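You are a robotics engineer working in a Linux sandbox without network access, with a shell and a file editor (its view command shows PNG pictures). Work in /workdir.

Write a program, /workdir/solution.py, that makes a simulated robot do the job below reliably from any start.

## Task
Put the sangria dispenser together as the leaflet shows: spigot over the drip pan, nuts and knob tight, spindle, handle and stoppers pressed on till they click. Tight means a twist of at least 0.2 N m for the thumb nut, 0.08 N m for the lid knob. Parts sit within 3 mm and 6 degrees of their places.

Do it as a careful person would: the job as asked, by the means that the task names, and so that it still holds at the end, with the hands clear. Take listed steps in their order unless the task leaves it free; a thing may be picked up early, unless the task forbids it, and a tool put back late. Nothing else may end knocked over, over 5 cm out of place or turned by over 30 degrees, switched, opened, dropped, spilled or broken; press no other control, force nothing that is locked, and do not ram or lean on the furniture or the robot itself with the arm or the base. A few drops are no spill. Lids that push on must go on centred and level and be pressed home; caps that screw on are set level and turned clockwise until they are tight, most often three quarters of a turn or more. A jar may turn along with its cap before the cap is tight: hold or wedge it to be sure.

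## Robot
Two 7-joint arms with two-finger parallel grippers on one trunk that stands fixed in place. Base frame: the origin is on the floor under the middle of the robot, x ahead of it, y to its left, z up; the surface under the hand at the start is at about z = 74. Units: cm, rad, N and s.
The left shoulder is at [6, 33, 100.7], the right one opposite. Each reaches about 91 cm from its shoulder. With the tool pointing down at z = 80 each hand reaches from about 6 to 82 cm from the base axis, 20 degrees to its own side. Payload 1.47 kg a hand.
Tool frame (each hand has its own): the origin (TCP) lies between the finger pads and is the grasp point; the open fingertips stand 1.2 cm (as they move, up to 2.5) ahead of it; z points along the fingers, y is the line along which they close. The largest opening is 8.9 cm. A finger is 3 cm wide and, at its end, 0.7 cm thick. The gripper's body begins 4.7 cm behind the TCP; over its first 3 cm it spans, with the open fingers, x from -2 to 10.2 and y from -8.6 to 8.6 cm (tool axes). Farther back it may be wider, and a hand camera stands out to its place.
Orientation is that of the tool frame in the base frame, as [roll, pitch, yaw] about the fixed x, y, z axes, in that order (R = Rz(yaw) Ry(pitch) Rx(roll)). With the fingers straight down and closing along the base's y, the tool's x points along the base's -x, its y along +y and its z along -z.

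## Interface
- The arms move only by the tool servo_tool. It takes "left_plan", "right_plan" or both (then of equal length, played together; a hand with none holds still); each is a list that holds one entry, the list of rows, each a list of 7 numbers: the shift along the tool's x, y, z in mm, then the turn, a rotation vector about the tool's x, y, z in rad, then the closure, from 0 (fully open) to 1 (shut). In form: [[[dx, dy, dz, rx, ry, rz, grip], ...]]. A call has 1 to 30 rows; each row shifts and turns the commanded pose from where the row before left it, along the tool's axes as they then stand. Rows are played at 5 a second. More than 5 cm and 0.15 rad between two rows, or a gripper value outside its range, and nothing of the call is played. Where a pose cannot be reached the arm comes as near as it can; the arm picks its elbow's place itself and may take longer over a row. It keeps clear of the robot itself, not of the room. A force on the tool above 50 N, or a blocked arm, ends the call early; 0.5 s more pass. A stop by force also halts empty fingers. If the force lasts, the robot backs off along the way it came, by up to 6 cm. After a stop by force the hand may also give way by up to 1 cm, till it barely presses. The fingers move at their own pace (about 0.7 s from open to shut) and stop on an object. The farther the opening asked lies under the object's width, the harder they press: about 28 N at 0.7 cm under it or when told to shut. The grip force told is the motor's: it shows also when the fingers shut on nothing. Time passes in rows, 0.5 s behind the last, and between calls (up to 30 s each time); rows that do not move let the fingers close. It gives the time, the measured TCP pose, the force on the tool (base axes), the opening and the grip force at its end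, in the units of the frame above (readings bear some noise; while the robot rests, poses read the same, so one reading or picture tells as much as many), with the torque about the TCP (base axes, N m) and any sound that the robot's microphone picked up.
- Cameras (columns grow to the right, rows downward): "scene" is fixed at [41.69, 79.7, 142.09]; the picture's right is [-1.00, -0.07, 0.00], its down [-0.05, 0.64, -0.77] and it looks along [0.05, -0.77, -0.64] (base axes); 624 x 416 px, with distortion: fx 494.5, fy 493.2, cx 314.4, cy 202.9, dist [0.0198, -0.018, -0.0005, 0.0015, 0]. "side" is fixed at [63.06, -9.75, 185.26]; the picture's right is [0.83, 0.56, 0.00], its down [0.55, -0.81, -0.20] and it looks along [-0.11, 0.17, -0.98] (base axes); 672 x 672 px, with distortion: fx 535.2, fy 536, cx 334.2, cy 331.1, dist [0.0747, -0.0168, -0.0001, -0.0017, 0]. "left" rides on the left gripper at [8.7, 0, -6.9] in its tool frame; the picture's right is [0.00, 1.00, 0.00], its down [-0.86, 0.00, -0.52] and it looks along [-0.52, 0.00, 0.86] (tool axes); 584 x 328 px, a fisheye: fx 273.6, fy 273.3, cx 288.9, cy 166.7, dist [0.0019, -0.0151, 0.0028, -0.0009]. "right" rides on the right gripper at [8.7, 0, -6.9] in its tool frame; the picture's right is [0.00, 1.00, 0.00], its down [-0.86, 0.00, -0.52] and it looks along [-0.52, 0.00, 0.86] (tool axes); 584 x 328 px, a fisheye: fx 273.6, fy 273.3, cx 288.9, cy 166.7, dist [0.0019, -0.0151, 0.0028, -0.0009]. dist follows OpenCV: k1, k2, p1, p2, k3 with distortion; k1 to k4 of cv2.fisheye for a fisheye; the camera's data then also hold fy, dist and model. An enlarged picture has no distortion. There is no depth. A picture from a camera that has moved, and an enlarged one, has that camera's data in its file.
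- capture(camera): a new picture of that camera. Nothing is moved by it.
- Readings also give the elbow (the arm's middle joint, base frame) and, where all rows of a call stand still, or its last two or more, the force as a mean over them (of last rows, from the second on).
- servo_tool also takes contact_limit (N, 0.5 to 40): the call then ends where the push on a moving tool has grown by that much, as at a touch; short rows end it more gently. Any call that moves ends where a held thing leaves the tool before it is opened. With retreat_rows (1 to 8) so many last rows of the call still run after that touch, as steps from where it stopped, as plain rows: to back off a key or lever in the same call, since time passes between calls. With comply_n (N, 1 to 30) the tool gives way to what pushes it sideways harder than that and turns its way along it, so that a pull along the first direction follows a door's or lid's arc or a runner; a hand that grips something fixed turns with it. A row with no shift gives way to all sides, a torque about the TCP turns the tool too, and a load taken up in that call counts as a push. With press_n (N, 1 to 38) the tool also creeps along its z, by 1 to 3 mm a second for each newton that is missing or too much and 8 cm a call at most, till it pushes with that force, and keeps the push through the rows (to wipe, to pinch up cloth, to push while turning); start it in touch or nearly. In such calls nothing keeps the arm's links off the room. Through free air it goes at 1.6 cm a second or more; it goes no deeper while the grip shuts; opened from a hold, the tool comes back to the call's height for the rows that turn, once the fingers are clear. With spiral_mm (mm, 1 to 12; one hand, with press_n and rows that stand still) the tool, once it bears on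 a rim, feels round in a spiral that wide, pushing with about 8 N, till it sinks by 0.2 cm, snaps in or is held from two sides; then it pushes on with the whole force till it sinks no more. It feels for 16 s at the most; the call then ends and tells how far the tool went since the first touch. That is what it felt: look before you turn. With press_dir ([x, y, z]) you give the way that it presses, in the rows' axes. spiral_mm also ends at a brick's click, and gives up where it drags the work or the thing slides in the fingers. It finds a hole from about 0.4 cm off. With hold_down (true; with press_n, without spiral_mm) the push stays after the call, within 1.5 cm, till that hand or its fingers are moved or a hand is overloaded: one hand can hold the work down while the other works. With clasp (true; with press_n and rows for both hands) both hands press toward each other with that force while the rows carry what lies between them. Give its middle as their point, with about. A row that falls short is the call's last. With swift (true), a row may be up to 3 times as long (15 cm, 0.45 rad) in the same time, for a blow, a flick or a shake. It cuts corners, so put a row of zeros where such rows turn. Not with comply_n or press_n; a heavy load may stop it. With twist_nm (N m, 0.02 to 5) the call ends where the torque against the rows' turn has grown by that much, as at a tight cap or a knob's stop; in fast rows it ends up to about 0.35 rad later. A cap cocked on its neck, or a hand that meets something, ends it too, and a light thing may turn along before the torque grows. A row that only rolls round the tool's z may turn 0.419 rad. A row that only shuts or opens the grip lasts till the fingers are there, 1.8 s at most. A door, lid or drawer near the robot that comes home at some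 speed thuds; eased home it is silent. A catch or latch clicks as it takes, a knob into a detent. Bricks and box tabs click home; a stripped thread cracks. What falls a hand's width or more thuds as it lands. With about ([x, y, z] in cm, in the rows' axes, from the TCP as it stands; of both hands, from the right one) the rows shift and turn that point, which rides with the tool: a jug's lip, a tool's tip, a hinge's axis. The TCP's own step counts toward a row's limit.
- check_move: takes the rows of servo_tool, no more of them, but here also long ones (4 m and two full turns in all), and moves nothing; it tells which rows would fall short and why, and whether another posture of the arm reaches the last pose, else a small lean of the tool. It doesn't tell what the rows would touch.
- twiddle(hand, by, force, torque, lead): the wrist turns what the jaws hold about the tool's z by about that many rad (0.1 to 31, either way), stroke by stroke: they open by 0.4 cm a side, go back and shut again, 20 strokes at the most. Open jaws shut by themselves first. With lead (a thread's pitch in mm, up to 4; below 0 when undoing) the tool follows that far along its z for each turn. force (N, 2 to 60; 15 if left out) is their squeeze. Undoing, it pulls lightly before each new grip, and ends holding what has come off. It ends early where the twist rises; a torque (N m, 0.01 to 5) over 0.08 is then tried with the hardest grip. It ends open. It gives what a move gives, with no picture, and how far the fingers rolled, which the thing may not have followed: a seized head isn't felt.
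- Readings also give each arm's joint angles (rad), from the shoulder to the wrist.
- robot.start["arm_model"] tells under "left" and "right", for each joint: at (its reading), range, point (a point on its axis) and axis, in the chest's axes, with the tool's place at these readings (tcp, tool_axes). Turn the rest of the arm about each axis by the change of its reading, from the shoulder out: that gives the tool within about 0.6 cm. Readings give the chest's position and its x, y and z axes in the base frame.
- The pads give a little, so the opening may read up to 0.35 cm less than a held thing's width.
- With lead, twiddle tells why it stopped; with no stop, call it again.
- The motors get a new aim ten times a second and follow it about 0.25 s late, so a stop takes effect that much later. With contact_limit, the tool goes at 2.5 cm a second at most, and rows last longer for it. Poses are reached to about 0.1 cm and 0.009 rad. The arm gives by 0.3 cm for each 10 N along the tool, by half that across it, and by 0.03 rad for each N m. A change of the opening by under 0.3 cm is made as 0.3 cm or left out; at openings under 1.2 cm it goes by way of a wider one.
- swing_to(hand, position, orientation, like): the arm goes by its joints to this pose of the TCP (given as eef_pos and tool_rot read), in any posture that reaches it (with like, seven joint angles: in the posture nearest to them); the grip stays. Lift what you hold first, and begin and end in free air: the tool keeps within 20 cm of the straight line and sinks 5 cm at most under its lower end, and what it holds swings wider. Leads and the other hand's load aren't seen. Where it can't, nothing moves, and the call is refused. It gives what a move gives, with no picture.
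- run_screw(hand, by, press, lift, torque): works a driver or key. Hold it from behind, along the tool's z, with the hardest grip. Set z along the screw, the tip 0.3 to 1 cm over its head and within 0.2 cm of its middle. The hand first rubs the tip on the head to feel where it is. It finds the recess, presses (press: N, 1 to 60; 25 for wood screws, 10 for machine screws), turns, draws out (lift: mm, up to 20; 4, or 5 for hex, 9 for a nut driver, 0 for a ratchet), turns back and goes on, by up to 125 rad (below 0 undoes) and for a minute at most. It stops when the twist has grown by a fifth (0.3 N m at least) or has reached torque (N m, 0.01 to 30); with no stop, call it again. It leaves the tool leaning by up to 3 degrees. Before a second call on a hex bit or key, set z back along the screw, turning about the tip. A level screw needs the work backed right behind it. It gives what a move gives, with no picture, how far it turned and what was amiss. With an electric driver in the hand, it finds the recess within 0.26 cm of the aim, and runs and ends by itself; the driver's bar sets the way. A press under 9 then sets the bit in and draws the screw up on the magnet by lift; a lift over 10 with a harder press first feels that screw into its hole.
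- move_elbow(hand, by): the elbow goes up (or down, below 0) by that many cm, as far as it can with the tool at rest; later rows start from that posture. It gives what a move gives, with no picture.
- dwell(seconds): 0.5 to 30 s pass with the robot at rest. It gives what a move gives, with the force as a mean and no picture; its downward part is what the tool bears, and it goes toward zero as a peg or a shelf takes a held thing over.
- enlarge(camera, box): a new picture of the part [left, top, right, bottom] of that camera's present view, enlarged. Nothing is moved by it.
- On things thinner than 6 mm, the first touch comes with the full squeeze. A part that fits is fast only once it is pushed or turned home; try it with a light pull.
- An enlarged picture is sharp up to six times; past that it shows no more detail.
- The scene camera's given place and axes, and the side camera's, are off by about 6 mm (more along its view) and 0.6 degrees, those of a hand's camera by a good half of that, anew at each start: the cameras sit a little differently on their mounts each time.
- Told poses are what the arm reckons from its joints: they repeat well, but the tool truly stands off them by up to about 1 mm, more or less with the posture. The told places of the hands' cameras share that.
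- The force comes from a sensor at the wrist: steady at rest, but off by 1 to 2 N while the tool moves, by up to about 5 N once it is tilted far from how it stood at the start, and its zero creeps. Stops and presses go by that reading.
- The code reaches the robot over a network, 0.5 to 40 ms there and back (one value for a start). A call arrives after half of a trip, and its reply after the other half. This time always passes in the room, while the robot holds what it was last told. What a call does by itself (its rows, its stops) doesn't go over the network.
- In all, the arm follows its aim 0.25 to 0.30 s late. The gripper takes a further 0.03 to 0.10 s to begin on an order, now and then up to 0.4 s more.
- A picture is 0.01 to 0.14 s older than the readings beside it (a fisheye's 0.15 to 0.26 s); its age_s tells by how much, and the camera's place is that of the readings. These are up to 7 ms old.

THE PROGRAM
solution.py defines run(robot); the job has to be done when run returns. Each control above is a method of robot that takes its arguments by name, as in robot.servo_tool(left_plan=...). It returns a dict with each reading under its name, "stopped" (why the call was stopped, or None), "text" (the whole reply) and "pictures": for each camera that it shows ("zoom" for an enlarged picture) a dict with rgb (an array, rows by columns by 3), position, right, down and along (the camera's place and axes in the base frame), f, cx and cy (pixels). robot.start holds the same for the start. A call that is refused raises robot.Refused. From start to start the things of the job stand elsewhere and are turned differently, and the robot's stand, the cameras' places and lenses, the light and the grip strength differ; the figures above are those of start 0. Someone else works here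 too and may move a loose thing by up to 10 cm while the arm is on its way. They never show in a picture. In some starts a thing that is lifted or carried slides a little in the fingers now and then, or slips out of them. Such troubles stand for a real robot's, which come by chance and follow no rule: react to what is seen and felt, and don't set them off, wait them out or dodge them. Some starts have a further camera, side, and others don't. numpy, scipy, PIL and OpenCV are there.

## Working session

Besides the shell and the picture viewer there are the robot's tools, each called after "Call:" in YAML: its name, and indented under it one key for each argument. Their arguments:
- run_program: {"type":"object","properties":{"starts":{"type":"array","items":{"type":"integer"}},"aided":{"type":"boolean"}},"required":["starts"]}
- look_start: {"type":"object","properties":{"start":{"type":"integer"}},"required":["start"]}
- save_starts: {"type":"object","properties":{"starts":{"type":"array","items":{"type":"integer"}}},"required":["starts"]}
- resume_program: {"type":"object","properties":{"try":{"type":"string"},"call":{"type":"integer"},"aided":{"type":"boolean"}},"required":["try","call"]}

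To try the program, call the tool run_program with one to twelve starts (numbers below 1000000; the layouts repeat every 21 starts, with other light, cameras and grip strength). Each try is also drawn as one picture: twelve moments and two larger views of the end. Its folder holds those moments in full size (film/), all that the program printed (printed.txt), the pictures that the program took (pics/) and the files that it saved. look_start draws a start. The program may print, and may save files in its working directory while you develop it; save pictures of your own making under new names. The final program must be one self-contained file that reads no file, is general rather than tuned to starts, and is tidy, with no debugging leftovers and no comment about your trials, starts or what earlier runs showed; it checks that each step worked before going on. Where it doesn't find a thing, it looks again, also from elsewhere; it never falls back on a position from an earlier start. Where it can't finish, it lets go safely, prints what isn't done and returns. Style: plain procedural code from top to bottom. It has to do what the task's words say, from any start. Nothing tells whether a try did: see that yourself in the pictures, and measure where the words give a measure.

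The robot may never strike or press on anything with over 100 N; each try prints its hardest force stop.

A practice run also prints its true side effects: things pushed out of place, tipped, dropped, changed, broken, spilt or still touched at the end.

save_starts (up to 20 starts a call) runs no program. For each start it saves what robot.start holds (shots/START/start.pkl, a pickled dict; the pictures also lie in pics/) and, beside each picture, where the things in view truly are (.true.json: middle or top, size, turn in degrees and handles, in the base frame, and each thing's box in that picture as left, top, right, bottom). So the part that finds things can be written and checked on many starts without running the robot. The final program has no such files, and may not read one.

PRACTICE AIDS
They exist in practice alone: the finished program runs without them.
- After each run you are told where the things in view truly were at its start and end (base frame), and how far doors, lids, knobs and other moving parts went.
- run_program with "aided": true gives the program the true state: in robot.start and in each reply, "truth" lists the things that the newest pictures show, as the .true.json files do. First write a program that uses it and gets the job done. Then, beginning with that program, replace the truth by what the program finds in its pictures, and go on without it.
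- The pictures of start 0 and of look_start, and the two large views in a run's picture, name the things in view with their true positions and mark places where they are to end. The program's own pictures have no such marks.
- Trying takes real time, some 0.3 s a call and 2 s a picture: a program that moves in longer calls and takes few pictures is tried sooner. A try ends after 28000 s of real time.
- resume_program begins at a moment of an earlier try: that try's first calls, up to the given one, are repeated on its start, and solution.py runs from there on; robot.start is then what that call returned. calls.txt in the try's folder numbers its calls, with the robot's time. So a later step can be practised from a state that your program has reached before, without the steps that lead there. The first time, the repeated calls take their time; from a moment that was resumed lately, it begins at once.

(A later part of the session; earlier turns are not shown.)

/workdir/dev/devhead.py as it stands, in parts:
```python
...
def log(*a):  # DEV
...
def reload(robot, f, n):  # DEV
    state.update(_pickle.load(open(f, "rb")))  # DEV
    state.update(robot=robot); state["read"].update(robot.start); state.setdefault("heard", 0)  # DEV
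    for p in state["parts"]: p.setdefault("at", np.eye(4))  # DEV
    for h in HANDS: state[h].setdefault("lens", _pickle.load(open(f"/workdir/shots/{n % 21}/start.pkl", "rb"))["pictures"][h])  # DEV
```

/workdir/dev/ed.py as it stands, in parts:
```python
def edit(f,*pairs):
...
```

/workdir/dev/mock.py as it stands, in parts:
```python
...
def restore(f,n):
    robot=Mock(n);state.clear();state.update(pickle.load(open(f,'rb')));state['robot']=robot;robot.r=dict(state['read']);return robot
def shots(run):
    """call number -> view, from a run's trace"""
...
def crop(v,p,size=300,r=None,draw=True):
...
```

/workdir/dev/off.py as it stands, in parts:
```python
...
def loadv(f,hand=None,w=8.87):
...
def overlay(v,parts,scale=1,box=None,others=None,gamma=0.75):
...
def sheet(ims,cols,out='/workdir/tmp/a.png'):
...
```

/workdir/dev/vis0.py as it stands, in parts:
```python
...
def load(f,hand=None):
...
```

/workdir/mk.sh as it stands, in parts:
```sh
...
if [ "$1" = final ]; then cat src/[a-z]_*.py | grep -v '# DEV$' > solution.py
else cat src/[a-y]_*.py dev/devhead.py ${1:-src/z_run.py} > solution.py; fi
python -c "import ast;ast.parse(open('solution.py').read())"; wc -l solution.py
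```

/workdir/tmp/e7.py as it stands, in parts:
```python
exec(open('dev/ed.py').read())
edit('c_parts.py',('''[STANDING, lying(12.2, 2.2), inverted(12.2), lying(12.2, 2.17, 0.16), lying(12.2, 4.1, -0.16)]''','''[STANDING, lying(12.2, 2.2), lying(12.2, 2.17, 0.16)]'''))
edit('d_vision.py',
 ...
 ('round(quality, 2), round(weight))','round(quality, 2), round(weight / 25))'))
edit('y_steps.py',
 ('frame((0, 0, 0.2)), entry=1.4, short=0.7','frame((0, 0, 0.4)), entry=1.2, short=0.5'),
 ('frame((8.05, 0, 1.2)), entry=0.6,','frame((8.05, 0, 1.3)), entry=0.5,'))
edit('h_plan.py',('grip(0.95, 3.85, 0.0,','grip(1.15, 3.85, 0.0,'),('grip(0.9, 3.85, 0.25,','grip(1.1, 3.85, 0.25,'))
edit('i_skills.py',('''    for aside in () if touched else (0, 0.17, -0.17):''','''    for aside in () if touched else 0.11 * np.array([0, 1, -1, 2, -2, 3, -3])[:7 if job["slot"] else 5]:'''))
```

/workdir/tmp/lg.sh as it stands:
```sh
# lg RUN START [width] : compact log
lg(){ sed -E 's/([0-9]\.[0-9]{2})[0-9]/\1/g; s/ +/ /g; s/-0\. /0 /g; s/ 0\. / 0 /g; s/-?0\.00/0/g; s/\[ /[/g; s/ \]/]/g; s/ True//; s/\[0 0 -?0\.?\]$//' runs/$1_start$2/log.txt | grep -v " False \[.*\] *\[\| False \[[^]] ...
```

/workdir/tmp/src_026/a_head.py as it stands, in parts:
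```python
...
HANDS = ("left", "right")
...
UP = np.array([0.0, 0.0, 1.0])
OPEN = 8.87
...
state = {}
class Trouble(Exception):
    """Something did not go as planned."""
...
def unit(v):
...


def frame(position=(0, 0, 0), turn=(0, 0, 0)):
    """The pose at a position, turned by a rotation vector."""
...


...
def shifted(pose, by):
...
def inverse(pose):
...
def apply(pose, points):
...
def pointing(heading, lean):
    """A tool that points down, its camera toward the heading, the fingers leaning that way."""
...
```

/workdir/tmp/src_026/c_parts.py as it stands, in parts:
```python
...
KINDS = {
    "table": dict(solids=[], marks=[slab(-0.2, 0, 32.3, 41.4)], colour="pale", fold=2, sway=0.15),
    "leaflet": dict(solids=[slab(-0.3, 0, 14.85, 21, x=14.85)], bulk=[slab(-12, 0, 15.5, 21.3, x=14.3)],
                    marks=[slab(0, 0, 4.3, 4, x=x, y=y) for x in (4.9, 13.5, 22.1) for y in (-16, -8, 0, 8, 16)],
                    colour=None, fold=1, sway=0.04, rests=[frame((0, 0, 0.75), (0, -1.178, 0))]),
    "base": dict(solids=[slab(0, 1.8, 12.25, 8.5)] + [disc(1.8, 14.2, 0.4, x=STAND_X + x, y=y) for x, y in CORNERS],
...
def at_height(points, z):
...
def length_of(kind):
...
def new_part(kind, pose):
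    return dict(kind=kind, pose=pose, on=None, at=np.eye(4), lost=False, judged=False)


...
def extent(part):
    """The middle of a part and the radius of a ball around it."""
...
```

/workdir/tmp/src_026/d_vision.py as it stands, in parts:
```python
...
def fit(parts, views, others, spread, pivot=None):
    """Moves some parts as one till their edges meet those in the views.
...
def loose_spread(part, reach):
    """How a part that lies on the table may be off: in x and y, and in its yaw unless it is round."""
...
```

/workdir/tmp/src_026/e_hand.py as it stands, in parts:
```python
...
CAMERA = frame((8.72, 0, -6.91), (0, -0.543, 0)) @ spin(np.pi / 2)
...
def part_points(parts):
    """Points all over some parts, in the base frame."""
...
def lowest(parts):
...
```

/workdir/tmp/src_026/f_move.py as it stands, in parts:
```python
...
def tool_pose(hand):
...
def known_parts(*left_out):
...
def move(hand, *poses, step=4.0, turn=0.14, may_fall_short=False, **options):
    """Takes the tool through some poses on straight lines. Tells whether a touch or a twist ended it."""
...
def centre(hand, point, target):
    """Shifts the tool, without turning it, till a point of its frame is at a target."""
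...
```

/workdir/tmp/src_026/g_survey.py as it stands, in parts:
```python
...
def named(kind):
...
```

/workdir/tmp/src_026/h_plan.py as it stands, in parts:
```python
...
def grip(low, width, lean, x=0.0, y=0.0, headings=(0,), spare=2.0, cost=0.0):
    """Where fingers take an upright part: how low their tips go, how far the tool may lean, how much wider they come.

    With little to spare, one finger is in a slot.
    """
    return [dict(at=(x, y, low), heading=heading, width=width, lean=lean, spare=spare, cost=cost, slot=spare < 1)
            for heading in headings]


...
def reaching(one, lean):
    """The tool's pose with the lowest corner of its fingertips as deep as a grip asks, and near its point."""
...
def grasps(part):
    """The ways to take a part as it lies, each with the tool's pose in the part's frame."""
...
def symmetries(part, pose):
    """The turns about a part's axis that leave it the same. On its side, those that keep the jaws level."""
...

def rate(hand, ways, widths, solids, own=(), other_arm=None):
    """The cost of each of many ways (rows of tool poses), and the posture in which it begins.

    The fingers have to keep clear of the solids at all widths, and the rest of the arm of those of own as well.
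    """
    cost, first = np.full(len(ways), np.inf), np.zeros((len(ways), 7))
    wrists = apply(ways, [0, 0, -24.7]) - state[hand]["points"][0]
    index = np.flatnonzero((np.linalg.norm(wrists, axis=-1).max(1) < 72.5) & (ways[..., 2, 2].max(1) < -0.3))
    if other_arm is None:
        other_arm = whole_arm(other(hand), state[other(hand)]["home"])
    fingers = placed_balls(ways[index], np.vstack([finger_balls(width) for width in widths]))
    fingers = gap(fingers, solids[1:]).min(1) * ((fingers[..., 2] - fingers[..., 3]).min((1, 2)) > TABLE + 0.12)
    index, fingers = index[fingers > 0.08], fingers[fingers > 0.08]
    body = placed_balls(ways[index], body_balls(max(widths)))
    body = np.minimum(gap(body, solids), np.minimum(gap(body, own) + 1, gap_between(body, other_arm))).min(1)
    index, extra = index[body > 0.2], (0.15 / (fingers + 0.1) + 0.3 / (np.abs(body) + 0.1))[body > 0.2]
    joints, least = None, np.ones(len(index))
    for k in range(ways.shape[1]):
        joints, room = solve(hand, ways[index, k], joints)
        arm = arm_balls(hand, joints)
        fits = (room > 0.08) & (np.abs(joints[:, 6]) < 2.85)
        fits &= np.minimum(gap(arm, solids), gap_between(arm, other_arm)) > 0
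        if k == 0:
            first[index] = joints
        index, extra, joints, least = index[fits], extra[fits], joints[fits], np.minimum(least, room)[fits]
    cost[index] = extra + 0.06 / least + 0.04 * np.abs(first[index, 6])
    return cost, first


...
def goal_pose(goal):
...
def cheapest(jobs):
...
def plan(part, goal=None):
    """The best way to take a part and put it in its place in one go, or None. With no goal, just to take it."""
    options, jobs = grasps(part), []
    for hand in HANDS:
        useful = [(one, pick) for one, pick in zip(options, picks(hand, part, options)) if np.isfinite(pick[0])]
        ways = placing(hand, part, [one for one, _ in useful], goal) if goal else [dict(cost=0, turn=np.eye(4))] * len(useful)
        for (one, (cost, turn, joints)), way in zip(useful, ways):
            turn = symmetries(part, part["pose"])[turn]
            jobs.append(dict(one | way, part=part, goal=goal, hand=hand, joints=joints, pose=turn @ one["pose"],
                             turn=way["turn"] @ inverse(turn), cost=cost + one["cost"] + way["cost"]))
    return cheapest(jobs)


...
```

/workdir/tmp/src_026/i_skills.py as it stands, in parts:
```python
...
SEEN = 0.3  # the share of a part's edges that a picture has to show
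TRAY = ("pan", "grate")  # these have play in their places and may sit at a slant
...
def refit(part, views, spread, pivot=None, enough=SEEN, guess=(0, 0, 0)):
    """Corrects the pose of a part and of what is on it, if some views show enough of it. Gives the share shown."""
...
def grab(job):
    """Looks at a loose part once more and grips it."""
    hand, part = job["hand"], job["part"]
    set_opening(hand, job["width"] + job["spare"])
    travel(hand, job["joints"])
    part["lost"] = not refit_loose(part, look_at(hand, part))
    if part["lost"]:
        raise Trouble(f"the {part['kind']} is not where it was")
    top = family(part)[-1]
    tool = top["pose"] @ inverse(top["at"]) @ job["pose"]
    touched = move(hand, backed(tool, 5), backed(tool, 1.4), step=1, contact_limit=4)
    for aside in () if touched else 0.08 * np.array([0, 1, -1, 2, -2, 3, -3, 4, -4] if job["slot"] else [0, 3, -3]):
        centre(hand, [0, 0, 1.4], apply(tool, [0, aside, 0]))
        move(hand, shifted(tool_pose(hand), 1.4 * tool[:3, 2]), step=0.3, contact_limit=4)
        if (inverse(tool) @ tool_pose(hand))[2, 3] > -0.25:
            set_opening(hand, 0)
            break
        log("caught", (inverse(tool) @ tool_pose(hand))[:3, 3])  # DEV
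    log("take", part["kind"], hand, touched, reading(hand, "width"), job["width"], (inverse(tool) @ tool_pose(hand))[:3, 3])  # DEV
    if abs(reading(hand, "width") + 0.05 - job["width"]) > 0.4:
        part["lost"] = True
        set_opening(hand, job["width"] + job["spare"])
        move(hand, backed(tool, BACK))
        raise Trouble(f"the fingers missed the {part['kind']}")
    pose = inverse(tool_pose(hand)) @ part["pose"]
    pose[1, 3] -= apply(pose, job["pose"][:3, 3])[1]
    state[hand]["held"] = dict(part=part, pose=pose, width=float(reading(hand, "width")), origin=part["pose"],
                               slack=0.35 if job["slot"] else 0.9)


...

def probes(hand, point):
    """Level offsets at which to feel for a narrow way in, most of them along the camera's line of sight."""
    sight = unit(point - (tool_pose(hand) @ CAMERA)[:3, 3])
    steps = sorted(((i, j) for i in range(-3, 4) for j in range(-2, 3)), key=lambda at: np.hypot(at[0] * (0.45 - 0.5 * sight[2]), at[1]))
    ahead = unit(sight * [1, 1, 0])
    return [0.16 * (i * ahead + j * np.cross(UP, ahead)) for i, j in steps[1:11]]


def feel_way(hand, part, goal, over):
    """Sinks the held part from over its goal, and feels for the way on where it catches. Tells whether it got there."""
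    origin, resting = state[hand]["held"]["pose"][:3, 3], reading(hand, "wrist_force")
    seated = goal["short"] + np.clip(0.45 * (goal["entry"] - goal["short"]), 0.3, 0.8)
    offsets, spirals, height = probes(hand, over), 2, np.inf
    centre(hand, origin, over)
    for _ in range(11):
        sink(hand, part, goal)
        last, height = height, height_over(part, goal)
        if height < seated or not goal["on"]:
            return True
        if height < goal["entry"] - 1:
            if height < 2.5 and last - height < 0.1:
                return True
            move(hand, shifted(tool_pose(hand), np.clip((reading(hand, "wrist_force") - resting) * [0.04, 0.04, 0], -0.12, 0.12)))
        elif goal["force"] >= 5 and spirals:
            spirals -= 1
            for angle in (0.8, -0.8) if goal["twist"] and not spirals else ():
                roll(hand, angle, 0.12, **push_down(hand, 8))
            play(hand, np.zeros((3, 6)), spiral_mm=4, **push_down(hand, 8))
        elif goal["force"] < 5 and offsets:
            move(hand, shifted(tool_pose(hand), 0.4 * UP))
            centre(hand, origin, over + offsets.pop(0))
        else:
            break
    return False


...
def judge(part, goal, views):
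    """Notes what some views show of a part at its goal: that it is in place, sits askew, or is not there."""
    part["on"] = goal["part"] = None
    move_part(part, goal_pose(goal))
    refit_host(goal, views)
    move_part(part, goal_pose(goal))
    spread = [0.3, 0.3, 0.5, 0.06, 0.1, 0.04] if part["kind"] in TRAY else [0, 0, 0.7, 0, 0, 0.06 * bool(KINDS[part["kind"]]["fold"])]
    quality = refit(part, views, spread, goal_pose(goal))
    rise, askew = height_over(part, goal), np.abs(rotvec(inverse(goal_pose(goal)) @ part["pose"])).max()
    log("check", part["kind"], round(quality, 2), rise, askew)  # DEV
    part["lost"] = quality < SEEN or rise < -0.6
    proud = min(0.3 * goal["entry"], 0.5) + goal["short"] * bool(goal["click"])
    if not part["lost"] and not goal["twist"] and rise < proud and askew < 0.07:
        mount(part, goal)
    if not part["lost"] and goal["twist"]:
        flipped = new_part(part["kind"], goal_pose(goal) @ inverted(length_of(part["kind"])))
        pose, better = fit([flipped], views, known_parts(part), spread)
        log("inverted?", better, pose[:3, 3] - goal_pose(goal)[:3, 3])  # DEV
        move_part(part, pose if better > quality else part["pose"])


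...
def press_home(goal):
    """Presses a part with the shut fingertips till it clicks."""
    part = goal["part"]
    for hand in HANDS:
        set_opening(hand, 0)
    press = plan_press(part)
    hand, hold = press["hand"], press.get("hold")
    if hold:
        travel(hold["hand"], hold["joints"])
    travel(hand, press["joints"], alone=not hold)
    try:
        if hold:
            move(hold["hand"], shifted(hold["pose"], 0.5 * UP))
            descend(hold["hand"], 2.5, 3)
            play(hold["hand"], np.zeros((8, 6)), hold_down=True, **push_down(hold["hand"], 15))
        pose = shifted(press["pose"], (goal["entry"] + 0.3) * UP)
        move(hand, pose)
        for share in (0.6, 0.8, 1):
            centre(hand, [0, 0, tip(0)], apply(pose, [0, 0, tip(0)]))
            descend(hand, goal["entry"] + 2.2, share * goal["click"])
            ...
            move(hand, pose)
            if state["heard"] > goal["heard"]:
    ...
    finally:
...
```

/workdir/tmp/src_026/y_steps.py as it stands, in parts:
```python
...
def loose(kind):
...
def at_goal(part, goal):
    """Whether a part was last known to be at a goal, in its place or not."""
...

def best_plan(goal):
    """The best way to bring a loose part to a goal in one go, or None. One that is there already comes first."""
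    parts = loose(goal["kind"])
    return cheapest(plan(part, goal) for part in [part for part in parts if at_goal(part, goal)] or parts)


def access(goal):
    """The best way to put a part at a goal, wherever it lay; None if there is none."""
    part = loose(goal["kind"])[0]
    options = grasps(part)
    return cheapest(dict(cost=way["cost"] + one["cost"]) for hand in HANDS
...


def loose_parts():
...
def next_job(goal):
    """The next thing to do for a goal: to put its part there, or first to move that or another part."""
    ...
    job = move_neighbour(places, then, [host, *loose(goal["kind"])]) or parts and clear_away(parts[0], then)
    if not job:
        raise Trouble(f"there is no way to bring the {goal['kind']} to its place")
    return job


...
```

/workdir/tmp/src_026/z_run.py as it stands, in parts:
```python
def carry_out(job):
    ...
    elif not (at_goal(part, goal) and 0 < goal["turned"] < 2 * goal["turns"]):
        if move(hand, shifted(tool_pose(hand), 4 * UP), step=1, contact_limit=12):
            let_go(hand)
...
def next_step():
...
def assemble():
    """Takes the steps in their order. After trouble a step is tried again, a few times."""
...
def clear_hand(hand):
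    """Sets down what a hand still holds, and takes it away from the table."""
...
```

```bash
cd /workdir && export OMP_NUM_THREADS=1 OPENBLAS_NUM_THREADS=1; cat dev/ed.py; python - <<'E'
exec(open('dev/ed.py').read())
edit('c_parts.py',('lost=False, judged=False)','lost=False, judged=False, awkward=False)'))
edit('h_plan.py',
('''    return [dict(at=(x, y, low), heading=heading, width=width, lean=lean, spare=spare, cost=cost, slot=spare < 1)
            for heading in headings]''',
'''    return [dict(at=(x, y, low), heading=heading, width=width, lean=lean, spare=spare, cost=cost, slot=spare < 1, play=0.4)
            for heading in headings]'''),
('''def rate(hand, ways, widths''','''def askew_grasps(part):
    """Ways to take a lying part from any side. They only do to lay it down elsewhere."""
    middle, points, found = extent(part)[0], part_points([part]), []
    for heading in np.arange(24) * np.pi / 12:
        local = apply(inverse(frame(middle) @ pointing(heading, 0)), points)
        width = np.ceil(4 * np.abs(local[np.abs(local[:, 0]) < 1.5, 1]).max(initial=0.5)) / 2
        one = grip(lowest([part]) + 0.35, width, 0.9, *middle[:2], [heading])[0]
        for lean in (0, 0.3, -0.3, 0.6, -0.6, 0.9, -0.9) if width + one["spare"] < OPEN else ():
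            pose = inverse(part["pose"] @ symmetries(part, part["pose"])[0]) @ reaching(one, lean)
            found.append(dict(one, pose=pose, cost=2 + 0.3 * width + abs(lean), play=width - 0.7))
    return found


def rate(hand, ways, widths'''),
('''    options, jobs = grasps(part), []
    for hand in HANDS:
        useful''','''    options, jobs = grasps(part), []
    if part["awkward"] and abs(part["pose"][2, 2]) < 0.9 and not (goal and (goal["on"] or goal["at"][2, 2] > 0.9)):
        options += askew_grasps(part)
    for hand in HANDS:
        useful'''))
edit('i_skills.py',
('job["width"]) > 0.4:','job["width"]) > job["play"]:'),
(('def probes(hand, point):','def feel_way('),'''def likeliest_way(hand, point, felt):
    """The level offset at which a narrow way in most likely is, by the offsets and heights at which a part has caught.

    Its place is least sure along the camera's line of sight. Close to it, a chamfer lets the part sink a little.
    """
    sight = unit(point - (tool_pose(hand) @ CAMERA)[:3, 3])
    grid = at_height(np.dstack(np.meshgrid(*[np.linspace(-0.5, 0.5, 41)] * 2)).reshape(-1, 2), 0)
    apart = cdist(grid[:, :2], felt[:, :2])
    rims = felt[:, 2] + np.maximum(0.27 - apart, 0)
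    doubt = np.log1p(((rims - np.median(rims, axis=1, keepdims=True)) / 0.045) ** 2) + np.exp(-(apart / 0.07) ** 2)
    return grid[np.argmin(doubt.sum(1) + 10 * (grid ** 2).sum(1) - 7.5 * (grid @ sight) ** 2)]


'''),
('offsets, spirals, height = probes(hand, over), 2, np.inf','felt, spirals, height = [], 2, np.inf'),
('''        elif goal["force"] < 5 and offsets:
            move(hand, shifted(tool_pose(hand), 0.4 * UP))
            centre(hand, origin, over + offsets.pop(0))''','''        elif goal["force"] < 5:
            felt.append((part["pose"] - goal_pose(goal))[:3, 3])
            move(hand, shifted(tool_pose(hand), 0.4 * UP))
            centre(hand, origin, over + likeliest_way(hand, over, np.array(felt)))'''),
('''    spread = [0.3, 0.3, 0.5, 0.06, 0.1, 0.04] if part["kind"] in TRAY else [0, 0, 0.7, 0, 0, 0.06 * bool(KINDS[part["kind"]]["fold"])]
''','''    spread = [0.12, 0.12, 0.7, 0, 0, 0.06 * bool(KINDS[part["kind"]]["fold"])]
    if part["kind"] in TRAY:
        spread = [0.3, 0.3, 0.5, 0.06, 0.1, 0.04]
'''),
('quality < SEEN or rise < -0.6','quality < SEEN or rise < -max(0.6, 0.15 * length_of(part["kind"]))'),
('''            move(hand, pose)
            if state["heard"]''','''            move(hand, pose, may_fall_short=True)
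            if state["heard"]'''))
edit('y_steps.py',
('''def best_plan(goal):
    """The best way to bring a loose part to a goal in one go, or None. One that is there already comes first."""
    parts = loose(goal["kind"])
    return cheapest(plan(part, goal) for part in [part for part in parts if at_goal(part, goal)] or parts)
''','''def parts_for(goal):
    """The loose parts that can go to a goal: only the one that is there already, if there is one."""
    return [part for part in loose(goal["kind"]) if at_goal(part, goal)] or loose(goal["kind"])


def best_plan(goal):
    """The best way to bring a loose part to a goal in one go, or None."""
    return cheapest(plan(part, goal) for part in parts_for(goal))
'''),
('''    part = loose(goal["kind"])[0]
    options = grasps(part)''','''    part = parts_for(goal)[0]
    options = grasps(part)'''),
('''    if not job:
        raise Trouble(f"there is no way''','''    if not job:
        for part in loose_parts():
            part["awkward"] = True
        raise Trouble(f"there is no way'''))
edit('z_run.py',
('''        if move(hand, shifted(tool_pose(hand), 4 * UP), step=1, contact_limit=12):''',
'''        rise = max(4, goal["entry"] + 1 if at_goal(part, goal) else 0)
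        if move(hand, shifted(tool_pose(hand), rise * UP), step=1, contact_limit=12):'''))
E
sed -i 's/    for p in state\["parts"\]: p.setdefault("at", np.eye(4))  # DEV/    for p in state["parts"]: p.setdefault("at", np.eye(4)); p.setdefault("awkward", False)  # DEV/' dev/devhead.py
sed -i "s/state\['robot'\]=robot;robot.r=dict(state\['read'\]);return robot/state['robot']=robot;robot.r=dict(state['read']);[p.setdefault('awkward',False) for p in state['parts']];return robot/" dev/mock.py
grep -n "def at_height" -A4 src/*.py; grep -n "def rims" src/*.py; grep -n "def length_of" -A3 src/*.py; cat dev/off.py | head -20; ./mk.sh
cat > tmp/q3.py <<'E'
exec(open('dev/mock.py').read())
import time
restore('runs/026_start57/t694.pkl',57)
g=next_step()
for i in range(2):
    t=time.time()
    try:
        j=next_job(g); print(j['part']['kind'],j['hand'],j['cost'],j['width'],j['play'],j['heading'],j['goal']['at'][:3,3],(j['part']['pose']@j['pose'])[:3].round(2))
    except Trouble as e: print(e)
    print(time.time()-t)
restore('runs/026_start66/t183.pkl',66)
j=next_job(next_step()); print(j['part']['kind'],j['hand'],j['cost'],j['part']['pose'][:3,3])
E
python tmp/q3.py
```

```text
def edit(f,*pairs):
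    f='/workdir/src/'+f;s=open(f).read()
    for a,b in pairs:
        if isinstance(a,tuple):
            i=s.index(a[0]);j=s.index(a[1],i) if a[1] else len(s);s=s[:i]+b+s[j:]
        else:
            assert s.count(a)==1,(f,a,s.count(a));s=s.replace(a,b)
    open(f,'w').write(s)
src/c_parts.py:80:def at_height(points, z):
src/c_parts.py-81-    return np.column_stack([points, np.full(len(points), z)])
src/c_parts.py-82-
src/c_parts.py-83-
src/c_parts.py-84-def along(corners, spacing):
src/c_parts.py:94:def rims(shape):
src/c_parts.py:117:def length_of(kind):
src/c_parts.py-118-    return KINDS[kind]["solids"][-1][3]
src/c_parts.py-119-
src/c_parts.py-120-
import pickle,time,glob,json,os,sys
import numpy as np
np.set_printoptions(precision=3,suppress=True,linewidth=200)
for f in sorted(glob.glob('/workdir/src/[a-y]_*.py')): exec(compile(open(f).read(),f,'exec'),globals())
def truth(n):
    out={}
    for f in glob.glob(f'/workdir/shots/{n%21}/pics/*.true.json'):
        for t in json.load(open(f))['things']: out[(t['name'],*t['centre'])]=t
    return list(out.values())
def loadv(f,hand=None,w=8.87):
    j=json.load(open(f[:-3]+'json'));j['rgb']=cv2.imread(f)[...,::-1].copy()
    v=make_view(hand or ('left' if j['position'][1]>0 else 'right'),j);v['name']=f;v['blinds']=finger_solids(v['told']@inverse(CAMERA),w);v['raw']=j['rgb'];v['known']=np.zeros(j['rgb'].shape[:2],'f4');return v
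def init(n): read_arms(pickle.load(open(f'/workdir/shots/{n%21}/start.pkl','rb')))
def overlay(v,parts,scale=1,box=None,others=None,gamma=0.75):
    im=(255*(v['raw'][...,::-1]/255.)**gamma).astype(np.uint8);o=np.zeros(2)
    if box is not None: im=im[box[1]:box[3],box[0]:box[2]];o=np.array(box[:2])
    im=cv2.resize(im,None,fx=scale,fy=scale,interpolation=cv2.INTER_CUBIC if scale>1 else cv2.INTER_AREA)
    for p in parts:
        X,_=shown_edges([p],v,[q for q in (parts if others is None else others) if q is not p])
        if len(X):
2234 solution.pyTraceback (most recent call last):
  File "/workdir/tmp/q3.py", line 4, in <module>
    g=next_step()
      ^^^^^^^^^
NameError: name 'next_step' is not defined
```

```bash
cd /workdir && export OMP_NUM_THREADS=1 OPENBLAS_NUM_THREADS=1; python - <<'E'
exec(open('dev/ed.py').read())
edit('i_skills.py',('    rims = felt[:, 2]','    tops = felt[:, 2]'),('((rims - np.median(rims, axis=1, keepdims=True))','((tops - np.median(tops, axis=1, keepdims=True))'))
E
sed -i "s/^import time/import time; exec(open('src\/z_run.py').read())/" tmp/q3.py; ./mk.sh; python tmp/q3.py
```

```text
2234 solution.py
there is no way to bring the spindle to its place
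0.45312976837158203
spindle left 6.408717480264661 3.0 2.3 4.71238898038469 [49.902  9.627 74.72 ] [[-0.   -1.   -0.   65.46]
 [-0.96  0.   -0.3  -8.66]
 [ 0.3   0.   -0.96 77.32]]
2.4397923946380615
leg left 1.0538914309246472 [51.343 -1.012 75.8  ]
```

```bash
cd /workdir && python - <<'E'
exec(open('dev/ed.py').read())
edit('z_run.py',('''        rise = max(4, goal["entry"] + 1 if at_goal(part, goal) else 0)''','''        rise = max(4, goal["lift"] if at_goal(part, goal) else 0)'''))
E
cat dev/e8.py | head -40; grep -n -E "^ *(693|694|695)[ .:]" runs/026_start57/calls.txt | cut -c1-150; head -3 runs/026_start57/calls.txt | cut -c1-200; grep "STEP 14" runs/026_start{65,54,59}/log.txt
```

```text
def which_start(robot):
    import glob
    for f in glob.glob("/workdir/runs/02[1-9]_start*/s0.pkl"):
        s = _pickle.load(open(f, "rb"))
        if np.allclose(s["left"]["lens"]["position"], robot.start["pictures"]["left"]["position"], atol=0.02) and abs(s["left"]["lens"]["f"] - robot.start["pictures"]["left"]["f"]) < 0.01 and np.allclose(s["left"]["at"], robot.start["arm_model"]["left"]["at"], atol=0.01):
            return f, int(f.split("start")[1].split("/")[0])


def true(*names):
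    for t in state["read"].get("truth", []):
        if any(n in t["name"] for n in names):
            log("TRUE", t["name"], t["centre"], t.get("size"), {k: v for k, v in t.items() if k not in ("name", "centre", "size", "box", "handles")})


def work(goal, until):
    for _ in range(8):
        try:
            recover(goal)
            if until():
                return True
            advance(goal)
        except Trouble as trouble:
            log("TROUBLE", trouble)
            dump(f"t{state['ncall']}")
    return False


def pan_trials(count):
    steps = state["steps"]
    base, pan = named("base")[0], named("pan")[0]
    while not steps[0]["done"]:
        work(steps[0], lambda: steps[0]["done"])
    for goal in steps[1:10]:
        state["room"] += [(goal_pose(goal), shape) for shape in KINDS[goal["kind"]]["solids"]]
    work(steps[10], lambda: steps[10]["done"])
    for k in range(count):
        log("PAN TRIAL", k)
        ok = work(steps[11], lambda: steps[11]["part"] is not None)
693:693 1137.9 s dwell
694:694 1137.9 s enlarge
695:695 1144.8 s swing_to
1 4.0 s swing_to
2 5.0 s dwell
3 5.0 s enlarge
runs/026_start65/log.txt:1150/733 STEP 14 handle cpu 115 19:04:31
runs/026_start54/log.txt:1019/657 STEP 14 handle cpu 100 18:58:50
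runs/026_start59/log.txt:1284/765 STEP 14 handle cpu 143 19:06:40
```

```bash
cd /workdir && cat > dev/e9.py <<'E'


def run(robot):
    """Resumes from the pickle whose clock matches, and does a given number of steps."""
    import glob
    for f, n, count in RESUME:
        s = _pickle.load(open("/workdir/runs/" + f, "rb"))
        if abs(s["read"]["clock"] - robot.start["clock"]) < 8 and np.allclose(s["read"].get("left_eef_pos"), robot.start["left_eef_pos"], atol=0.5) and np.allclose(s["read"].get("right_eef_pos"), robot.start["right_eef_pos"], atol=0.5):
            break
    else:
        print("no pickle", robot.start["clock"])
        return
    reload(robot, "/workdir/runs/" + f, n)
    state["read"]["pictures"] = {}
    first = [one is next_step() for one in state["steps"]].index(True)
    for goal in state["steps"][first + count:]:
        goal["done"] = True
    next_step()["tries"] = 1
    try:
        assemble()
        print("done")
    except Exception as trouble:
        log(_tb.format_exc())
        print("Stopped", trouble)
    for hand in sorted(HANDS, key=lambda hand: not state[hand]["held"]):
        clear_hand(hand)
E
cat > tmp/plan.py <<'E'
RESUME=[("026_start57/t694.pkl",57,2),("026_start66/t183.pkl",66,1),("026_start65/s14.pkl",65,1),("026_start59/s14.pkl",59,1)]
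E
cat src/z_run.py dev/e9.py tmp/plan.py > tmp/run.py; ./mk.sh tmp/run.py
```

```text
2261 solution.py
```

Call:
resume_program:
  try: "026_start66"
  call: 183

```text
start 66: the program ran to its end; ended at 380 s after 28 calls; force stops 0; side effects: none; picture: runs/027_start66/film.png
truly, at the start (base frame, cm): dispenser base middle [48.4, 5.6, 81.1], turned 92.0 degrees; wooden leg middle [31.6, 25.2, 78.7], turned 50.0 degrees; wooden leg middle [72.7, 42.8, 78.7], turned 79.0 degrees; wooden leg middle [42.7, 41.4, 78.7], turned 138.0 degrees; wooden leg middle [60.3, 44.2, 78.7], turned -85.0 degrees; wooden shelf middle [43.5, 26.8, 74.7], turned -90.0 degrees; drip pan middle [34.9, -19.2, 74.8], turned -108.0 degrees; drip grate middle [45.4, -18.7, 74.8], turned 117.0 degrees; dispenser jar middle [63.2, 26.5, 82.0], turned 92.0 degrees; ice tube middle [72.3, -18.4, 80.1], turned -78.0 degrees; fruit basket middle [65.9, -24.9, 80.1], turned -177.0 degrees; wooden lid middle [73.2, -6.2, 75.5], turned -75.0 degrees; thumb nut middle [32.5, 5.8, 74.7], turned 109.0 degrees; thumb nut middle [36.5, -28.6, 74.7], turned 136.0 degrees; thumb nut middle [54.2, -21.0, 74.7], turned -117.0 degrees; thumb nut middle [43.0, -8.5, 74.7], turned -38.0 degrees
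truly, at the end (base frame, cm): dispenser base middle [48.4, 5.6, 81.1], turned 92.0 degrees; wooden leg middle [31.6, 25.2, 78.7], turned 50.0 degrees; wooden leg middle [72.7, 42.8, 78.7], turned 79.0 degrees; wooden leg middle [42.7, 41.4, 78.7], turned 138.0 degrees; wooden leg middle [51.5, -0.9, 80.5], turned -140.0 degrees; wooden shelf middle [43.5, 26.8, 74.7], turned -90.0 degrees; drip pan middle [34.9, -19.2, 74.8], turned -108.0 degrees; drip grate middle [45.4, -18.7, 74.8], turned 117.0 degrees; dispenser jar middle [63.2, 26.5, 82.0], turned 92.0 degrees; ice tube middle [72.3, -18.4, 80.1], turned -78.0 degrees; fruit basket middle [65.9, -24.9, 80.1], turned -177.0 degrees; wooden lid middle [73.2, -6.2, 75.5], turned -75.0 degrees; thumb nut middle [32.5, 5.8, 74.7], turned 109.0 degrees; thumb nut middle [36.5, -28.6, 74.7], turned 136.0 degrees; thumb nut middle [54.2, -21.0, 74.7], turned -117.0 degrees; thumb nut middle [43.0, -8.5, 74.7], turned -38.0 degrees
done
```

Call:
resume_program:
  try: "026_start57"
  call: 694

```text
start 57: the program ran to its end; ended at 1416 s after 175 calls; force stops 0; side effects: none; picture: runs/028_start57/film.png
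truly, at the start (base frame, cm): dispenser base middle [54.8, -16.9, 81.1], turned -84.0 degrees; wooden leg middle [48.4, 24.7, 78.7], turned -154.0 degrees; wooden leg middle [57.2, 21.0, 78.7], turned -63.0 degrees; wooden leg middle [63.8, 18.8, 78.7], turned 38.0 degrees; wooden leg middle [41.5, 21.8, 78.7], turned -49.0 degrees; wooden shelf middle [46.0, 4.3, 74.7], turned -85.0 degrees; drip pan middle [35.8, -37.5, 74.8], turned 138.0 degrees; drip grate middle [47.9, -34.9, 74.8], turned -9.0 degrees; dispenser jar middle [66.5, 4.1, 82.0], turned -87.0 degrees; ice tube middle [72.7, -14.2, 80.1], turned 151.0 degrees; fruit basket middle [68.4, -47.2, 80.1], turned -83.0 degrees; wooden lid middle [78.8, -29.2, 75.5], turned -157.0 degrees; thumb nut middle [62.5, -44.4, 74.7], turned 32.0 degrees; thumb nut middle [38.6, -49.8, 74.7], turned -160.0 degrees; thumb nut middle [34.2, -27.2, 74.7], turned 169.0 degrees; thumb nut middle [60.9, -35.6, 74.7], turned 64.0 degrees
truly, at the end (base frame, cm): dispenser base middle [44.9, -16.5, 81.1], turned -84.0 degrees; wooden leg middle [41.4, -10.3, 80.5], turned 167.0 degrees; wooden leg middle [42.8, -23.4, 80.5], turned -103.0 degrees; wooden leg middle [54.5, -8.9, 80.5], turned 15.0 degrees; wooden leg middle [56.0, -21.9, 80.5], turned -102.0 degrees; wooden shelf middle [48.7, -16.1, 86.0], turned -83.0 degrees; drip pan middle [36.9, -17.4, 76.1], turned -84.0 degrees; drip grate middle [36.8, -17.5, 76.5], turned 96.0 degrees; dispenser jar middle [45.9, -16.5, 93.9], turned -84.0 degrees; ice tube middle [72.7, -14.2, 80.1], turned 151.0 degrees; fruit basket middle [68.4, -47.2, 80.1], turned -83.0 degrees; wooden lid middle [78.8, -29.2, 75.5], turned -157.0 degrees; thumb nut middle [41.4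, -10.2, 87.4], turned 81.0 degrees; thumb nut middle [42.8, -23.4, 87.4], turned -130.0 degrees; thumb nut middle [55.9, -21.9, 87.4], turned 72.0 degrees; thumb nut middle [54.5, -8.8, 87.4], turned 58.0 degrees
done
```

```bash
cd /workdir; . tmp/lg.sh; lg 028 57 260 | cut -d' ' -f2- ; lg 027 66 200 | tail -8
```

```text
TROUBLE there is no way to bring the spindle to its place
JOB spindle -> None left cost 6.40 tilt 0 lean 0.30 [64.65 -9.90 74.72] [49.90 9.62 74.72]
TROUBLE the spindle is not where it was
search spindle 0 [([80.9, -19.3, 74.7], np.float64(0.2), 0.24, 0.36), ([79.1, -19.6, 74.7], np.float64(0.2), 0.23, 0.38), ([57.7, -16.9, 75.8], np.float64(1.0), 0.21, 0.39), ([73.0, -10.1, 74.0], np.float64(1.0), 0.17, 0.26)]
match spindle [80.32 -20.28 76.52] [-0.09 -0.96 0.24] 0.19 0.21 -152
match spindle [77.63 -20.38 76.52] [0.12 -0.96 0.24] 0.15 0.18 -182
match spindle [80.94 -21.77 74.] [0. 0 1.] 0.12 0.17 -144
match spindle [78.51 -21.70 74.] [0 0 1.] 0.11 0.14 -152
match spindle [58.43 -20.69 76.52] [-0.86 0.44 0.24] 0.23 0.28 -91
match spindle [56.85 -19.81 75.8] [0 0 1.] 0.21 0.28 -79
match spindle [56.15 -18.87 76.52] [0.96 -0.07 0.24] 0.20 0.23 -134
match spindle [54.95 -20.03 76.52] [0.94 0.19 0.24] 0.20 0.25 -105
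match spindle [56.38 -18.60 76.52] [0.94 0.19 0.24] 0.19 0.23 -133
match spindle [59.35 -18.04 76.52] [-0.93 0.27 0.24] 0.19 0.25 -134
match spindle [74.47 -11.11 74.72] [-0.81 0.52 0.24] 0.14 0.19 -163
match spindle [78.03 -12.18 74.72] [-0.96 0.06 0.24] 0.14 0.19 -166
match spindle [69.11 -9.82 74.72] [0.91 -0.32 0.24] 0.13 0.20 -168
match spindle [76.78 -11.98 74.] [0 0 1.] 0.13 0.18 -160
match spindle [78.03 -9.86 74.72] [-0.96 0.09 0.24] 0.13 0.18 -175
match spindle [74.69 -6.54 74.] [0 0 1.] 0.11 0.13 -191
search spindle 1 [([72.5, 18.4, 74.7], np.float64(0.2), 0.4, 0.69), ([71.5, 17.7, 74.0], np.float64(1.0), 0.35, 0.52), ([70.2, 17.4, 74.0], np.float64(1.0), 0.31, 0.51), ([69.6, 18.3, 74.7], np.float64(0.2), 0.3, 0.56)]
match spindle [72.38 18.45 74.72] [-0.79 -0.55 0.24] 0.34 0.51 94
match spindle [72.86 18.91 74.72] [-0.78 -0.57 0.24] 0.21 0.29 -90
match spindle [71.16 18.35 74.] [0 0 1.] 0.21 0.25 -103
match spindle [70.49 17.2 74.] [0 0 1.] 0.20 0.25 -107
match spindle [71.09 18.79 74.72] [0.73 -0.63 0.24] 0.19 0.22 -159
match spindle [71.16 18.35 74.] [0 0 1.] 0.19 0.25 -103
confirm spindle [72.38 18.45 74.72] [-0.79 -0.55 0.24]
JOB spindle -> jar left cost 1.25 tilt 0 lean 0.90 [72.38 18.45 74.72] [38.36 -17.32 88.7]
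refit jar 0.61 [0 0.01 0] 
refit spindle 0.67 [0.03 -0.03 0] [0 0 -0.02]
take spindle left False 2.37 2.40 [-0.02 0.08 0]
refit spindle 0.60 [0.41 0.13 -0.15] 
slid [0.03 -0.02 0.05] sight [0.87 0.32 -0.36]
refit jar 0.58 [0.02 -0.02 0] 
-0.04 0.21]
refit jar 0.55 [0.01 0.02 0] 
refit spindle 0.72 [-0.01 0 0.10] 
check spindle 0.72 0.10 0
press spindle [0.04 0.06 0.02] [1.1 0.7 1.2] 1 0
STEP 14 handle cpu 32 20:16:47
JOB handle -> jar right cost 1.41 tilt 0 lean 0.75 [52.45 -52.77 74.88] [38.39 -17.35 91.33]
refit jar 0.62 [-0.01 0.02 0] 
refit handle 0.55 [-0.03 0.01 0] 
take handle right False 2.04 1.95 [0.03 0 0.01]
refit handle 0.68 [0.01 -0.03 0] 
slid [0 0 -0.01] sight [0.59 -0.80 0.01]
refit jar 0.61 [-0.03 -0.02 0] 
0 0.79][0.03 -0.04 0.24]
refit jar 0.54 [0 0 0] 
refit handle 0.67 [-0.03 0.11 0.37] 
check handle 0.67 0.37 0
press handle [0.09 0.09 0.28] [1.5 0.8 0.4] 2 1
352/193 take leg left False 2.55 2.60 [0 -0.02 -0.01]
360/197 refit leg 0.73 [-0.01 0.07 0.01] [0 0. -0.]
360/197 slid [0.01 0.03 0.06] sight [-0.42 0.44 -0.78]
360/198 refit base 0.78 [-0.05 0.24 0] 
[-0.15 -0.02 0.06]
378/210 refit base 0.71 [-0.02 0 0] 
378/210 refit leg 0.78 [-0.06 -0.03 -0.12] 
378/210 check leg 0.78 -0.12 0
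```

```bash
cd /workdir && python - <<'E'
import glob,re,collections
import numpy as np
good=collections.defaultdict(list);bad=collections.defaultdict(list);ref=collections.defaultdict(list)
for f in sorted(glob.glob('runs/02[3568]_start*/log.txt')):
    L=open(f).read().split('\n');ms=[]
    tag=f[5:8]+':'+f[14:16]
    for l in L:
        m=re.match(r'\d+/(\d+) match ([a-z ]+) \[(.*?)\] \[(.*?)\] ([-\d.]+) ([-\d.]+) (-?\d+)',l)
        if m: ms.append((m[2],np.array(m[3].split(),float),float(m[5]),float(m[6]),int(m[7]),m[1]))
        m=re.match(r'\d+/(\d+) confirm ([a-z ]+) True \[(.*?)\]',l)
        if m:
            p=np.array(m[3].split(),float)
            calls={x[5] for x in ms if x[0]==m[2]}
            for c in calls:
                xs=[x for x in ms if x[0]==m[2] and x[5]==c]
                near=[x for x in xs if np.linalg.norm(x[1]-p)<0.6]
                if near: b=max(near,key=lambda x:x[3]);good[m[2]].append((b[3],b[2],tag))
                far=[x for x in xs if np.linalg.norm(x[1]-p)>=3]
                if far: b=max(far,key=lambda x:x[3]);bad[m[2]].append((b[3],b[2],tag))
            ms=[x for x in ms if x[0]!=m[2]]
    for i,l in enumerate(L):
        m=re.match(r'\d+/(\d+) take ([a-z ]+) (left|right)',l)
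        if m:
            k=i-1;qs=[]
            while ' refit ' in L[k] or ' caught ' in L[k]:
                mm=re.match(r'\d+/\d+ refit ([a-z ]+) ([\d.]+)',L[k])
                if mm and mm[1]==m[2]: qs.append(float(mm[2]))
                k-=1
            if qs: ref[m[2]].append(max(qs))
for k in good: print(k,len(good[k]),'good',sorted(good[k])[:5],'bad',sorted(bad[k])[-3:])
for k in ref: print(k,len(ref[k]),sorted(ref[k])[:6],np.median(ref[k]))
E
```

```text
handle 22 good [(0.51, 0.34, '026:65'), (0.53, 0.36, '025:44'), (0.53, 0.41, '025:45'), (0.56, 0.39, '025:49'), (0.56, 0.41, '026:58')] bad [(0.41, 0.25, '026:54'), (0.44, 0.32, '026:51'), (0.47, 0.35, '025:42')]
spindle 30 good [(0.43, 0.32, '025:47'), (0.51, 0.33, '026:59'), (0.51, 0.34, '028:57'), (0.51, 0.35, '026:59'), (0.53, 0.38, '026:56')] bad [(0.3, 0.22, '026:53'), (0.3, 0.24, '025:46'), (0.35, 0.26, '025:43')]
shelf 2 good [(0.78, 0.71, '025:41'), (0.82, 0.69, '025:42')] bad []
pan 24 good [(0.57, 0.62, '025:45'), (0.58, 0.63, '025:45'), (0.61, 0.51, '026:60'), (0.62, 0.65, '026:65'), (0.63, 0.48, '025:43')] bad [(0.43, 0.33, '025:43')]
leg 9 good [(0.55, 0.58, '026:66'), (0.61, 0.59, '025:48'), (0.61, 0.6, '025:43'), (0.61, 0.63, '026:57'), (0.63, 0.49, '026:66')] bad []
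jar 18 good [(0.38, 0.36, '026:66'), (0.43, 0.31, '026:66'), (0.46, 0.42, '025:45'), (0.46, 0.42, '026:53'), (0.51, 0.42, '025:47')] bad [(0.28, 0.21, '026:66')]
nut 21 good [(0.49, 0.28, '025:43'), (0.5, 0.26, '025:43'), (0.5, 0.27, '025:43'), (0.5, 0.28, '025:43'), (0.5, 0.58, '025:44')] bad [(0.24, 0.17, '025:44')]
base 2 good [(0.43, 0.27, '025:44'), (0.56, 0.33, '025:43')] bad []
ice tube 2 good [(0.61, 0.69, '025:43'), (0.74, 0.66, '026:57')] bad []
lid 4 good [(0.58, 0.66, '025:43'), (0.6, 0.68, '026:53'), (0.63, 0.68, '025:49'), (0.69, 0.73, '025:49')] bad []
grate 2 good [(0.79, 0.74, '025:45'), (0.8, 0.63, '025:46')] bad [(0.59, 0.48, '025:45')]
blue stopper 3 good [(0.52, 0.61, '025:47'), (0.57, 0.61, '025:48'), (0.65, 0.64, '026:55')] bad []
red stopper 1 good [(0.57, 0.58, '026:56')] bad []
knob 2 good [(0.44, 0.53, '026:60'), (0.46, 0.53, '026:60')] bad []
leg 129 [0.56, 0.57, 0.59, 0.6, 0.6, 0.6] 0.67
shelf 33 [0.72, 0.8, 0.8, 0.81, 0.81, 0.82] 0.88
nut 172 [0.34, 0.36, 0.37, 0.38, 0.4, 0.42] 0.55
pan 36 [0.55, 0.56, 0.57, 0.62, 0.63, 0.65] 0.755
grate 38 [0.63, 0.65, 0.66, 0.69, 0.69, 0.7] 0.805
jar 29 [0.53, 0.53, 0.54, 0.55, 0.55, 0.56] 0.59
spindle 47 [0.48, 0.52, 0.53, 0.53, 0.53, 0.54] 0.65
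handle 35 [0.54, 0.55, 0.55, 0.57, 0.58, 0.58] 0.61
ice tube 30 [0.62, 0.64, 0.66, 0.67, 0.67, 0.67] 0.73
basket 29 [0.59, 0.65, 0.65, 0.66, 0.66, 0.67] 0.74
blue stopper 29 [0.59, 0.59, 0.62, 0.65, 0.66, 0.69] 0.78
red stopper 27 [0.49, 0.56, 0.57, 0.61, 0.73, 0.74] 0.78
knob 31 [0.37, 0.37, 0.38, 0.4, 0.4, 0.41] 0.47
lid 48 [0.47, 0.58, 0.6, 0.61, 0.64, 0.64] 0.81
base 16 [0.74, 0.75, 0.77, 0.77, 0.79, 0.8] 0.81
```

```bash
cd /workdir && export OMP_NUM_THREADS=1 OPENBLAS_NUM_THREADS=1; cat > tmp/q7.py <<'E'
exec(open('dev/mock.py').read())
import re
ims=[]
for n in (60,51,53,58):
    run=f'runs/026_start{n}'; sh=shots(run)
    l=[l for l in open(run+'/log.txt') if ' refit knob' in l][0]; c=int(l.split()[0].split('/')[1])
    restore(run+'/s19.pkl',n); kn=named('knob')[0]; v=loadv(*sh[max(k for k in sh if k<=c)],)
    q=refit(kn,[v],loose_spread(kn,0.3)); print(n,q)
    ims+= [crop(v,kn,300,draw=False),crop(v,kn,300)]
restore('runs/026_start66/s1.pkl',66); sh=shots('runs/026_start66'); jar=named('jar')[0]
ks=[k for k in sorted(sh) if k<=70][-2:]+[k for k in sorted(sh) if k<=117][-2:]
for k in ks:
    v=loadv(*sh[k]); ims.append(overlay(v,[jar],300/584,[0,0,584,584])[:300,:300]); print(k,sh[k][1],fit([jar],[v],known_parts(jar),loose_spread(jar,0.4))[1])
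sheet(ims,4)
E
python tmp/q7.py
```

```text
60 0.40016279455825027
51 0.4716882597549915
53 0.4731294761558527
58 0.48717313803594453
67 left 0.5068472066254045
70 left 0.5203768487654056
114 left 0.4542598025493356
117 left 0.5564356822446069
```

View /workdir/tmp/a.png

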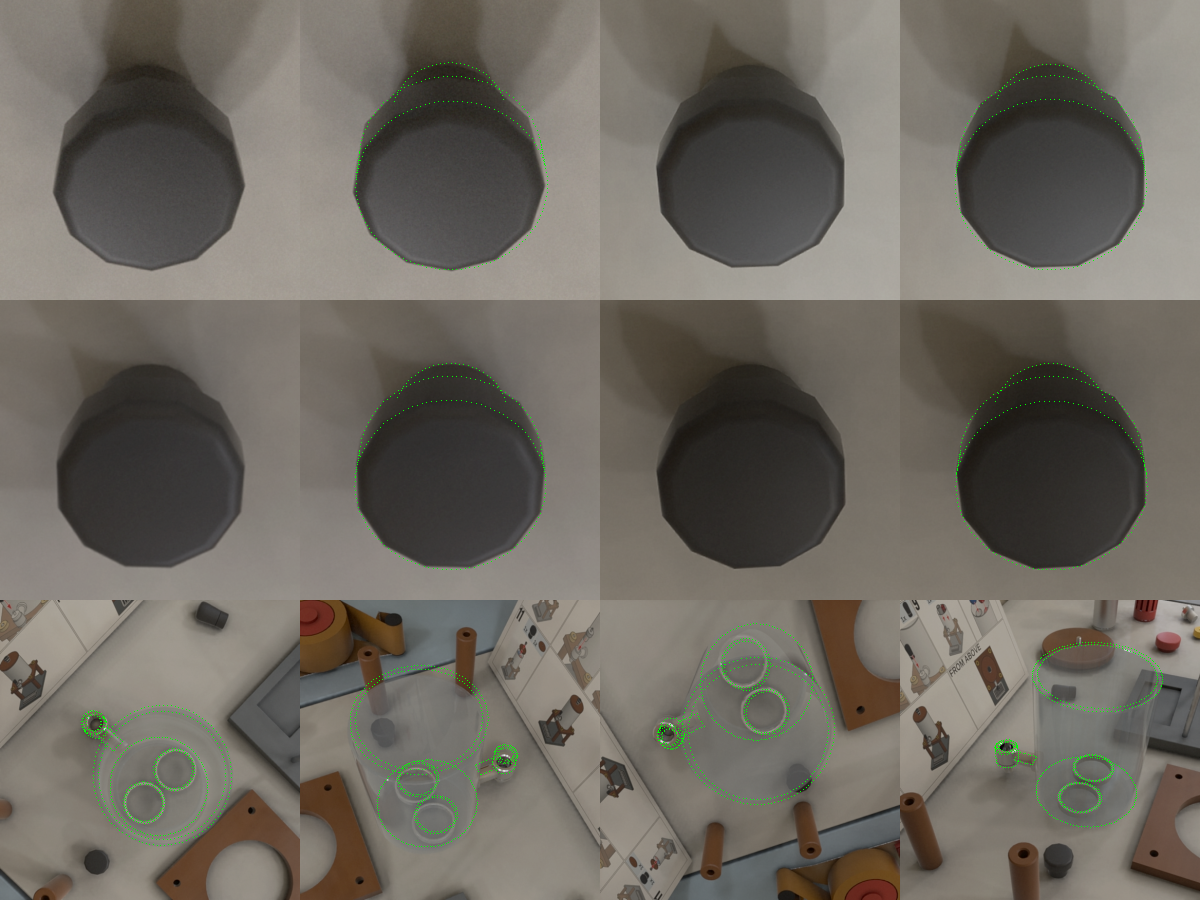

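```bash
cd /workdir && grep -h -B2 "is not where it was" runs/02[1-8]_start*/log.txt | grep refit | awk '{k=$3; q=$4; if ($4 ~ /[a-z]/) {k=$3"_"$4; q=$5}; a[k]=a[k]" "q} END{for(k in a) print k, a[k]}' | sed -E 's/([0-9]\.[0-9]{2})[0-9]/\1/g' | cut -c1-250; grep -h "check nut\|inverted?" runs/02[1-8]_start*/log.txt | cut -c1-70; grep -h "refit nut" runs/02[56]_start*/log.txt | awk '$4<0.42 && $5=="True"' | cut -c1-60 | head -20
```

```text
jar  0.25 0.25
spindle  0.23 0.08 0.09
base  0.21 0.17
nut  0.27 0.21 0.09 0.09 0.09 0.11 0.12 0.12 0.11 0.12 0.10 0.11 0.21 0.22 0.17 0.24
lid  0.10 0.11
809/451 check nut 0.490 -0.447 0.000
1020/559 check nut 0.480 -0.453 0.000
1192/650 check nut 0.480 -0.343 0.000
1136/677 check nut 0.470 -0.406 0.000
508/287 check nut 0.130 0.000 0.000
582/336 check nut 0.150 0.000 0.000
656/382 check nut 0.120 0.000 0.000
765/460 check nut 0.110 0.000 0.000
748/466 refit nut 0.400 True [-0.205  0.25  -0.   ] [0. 0. 0
```

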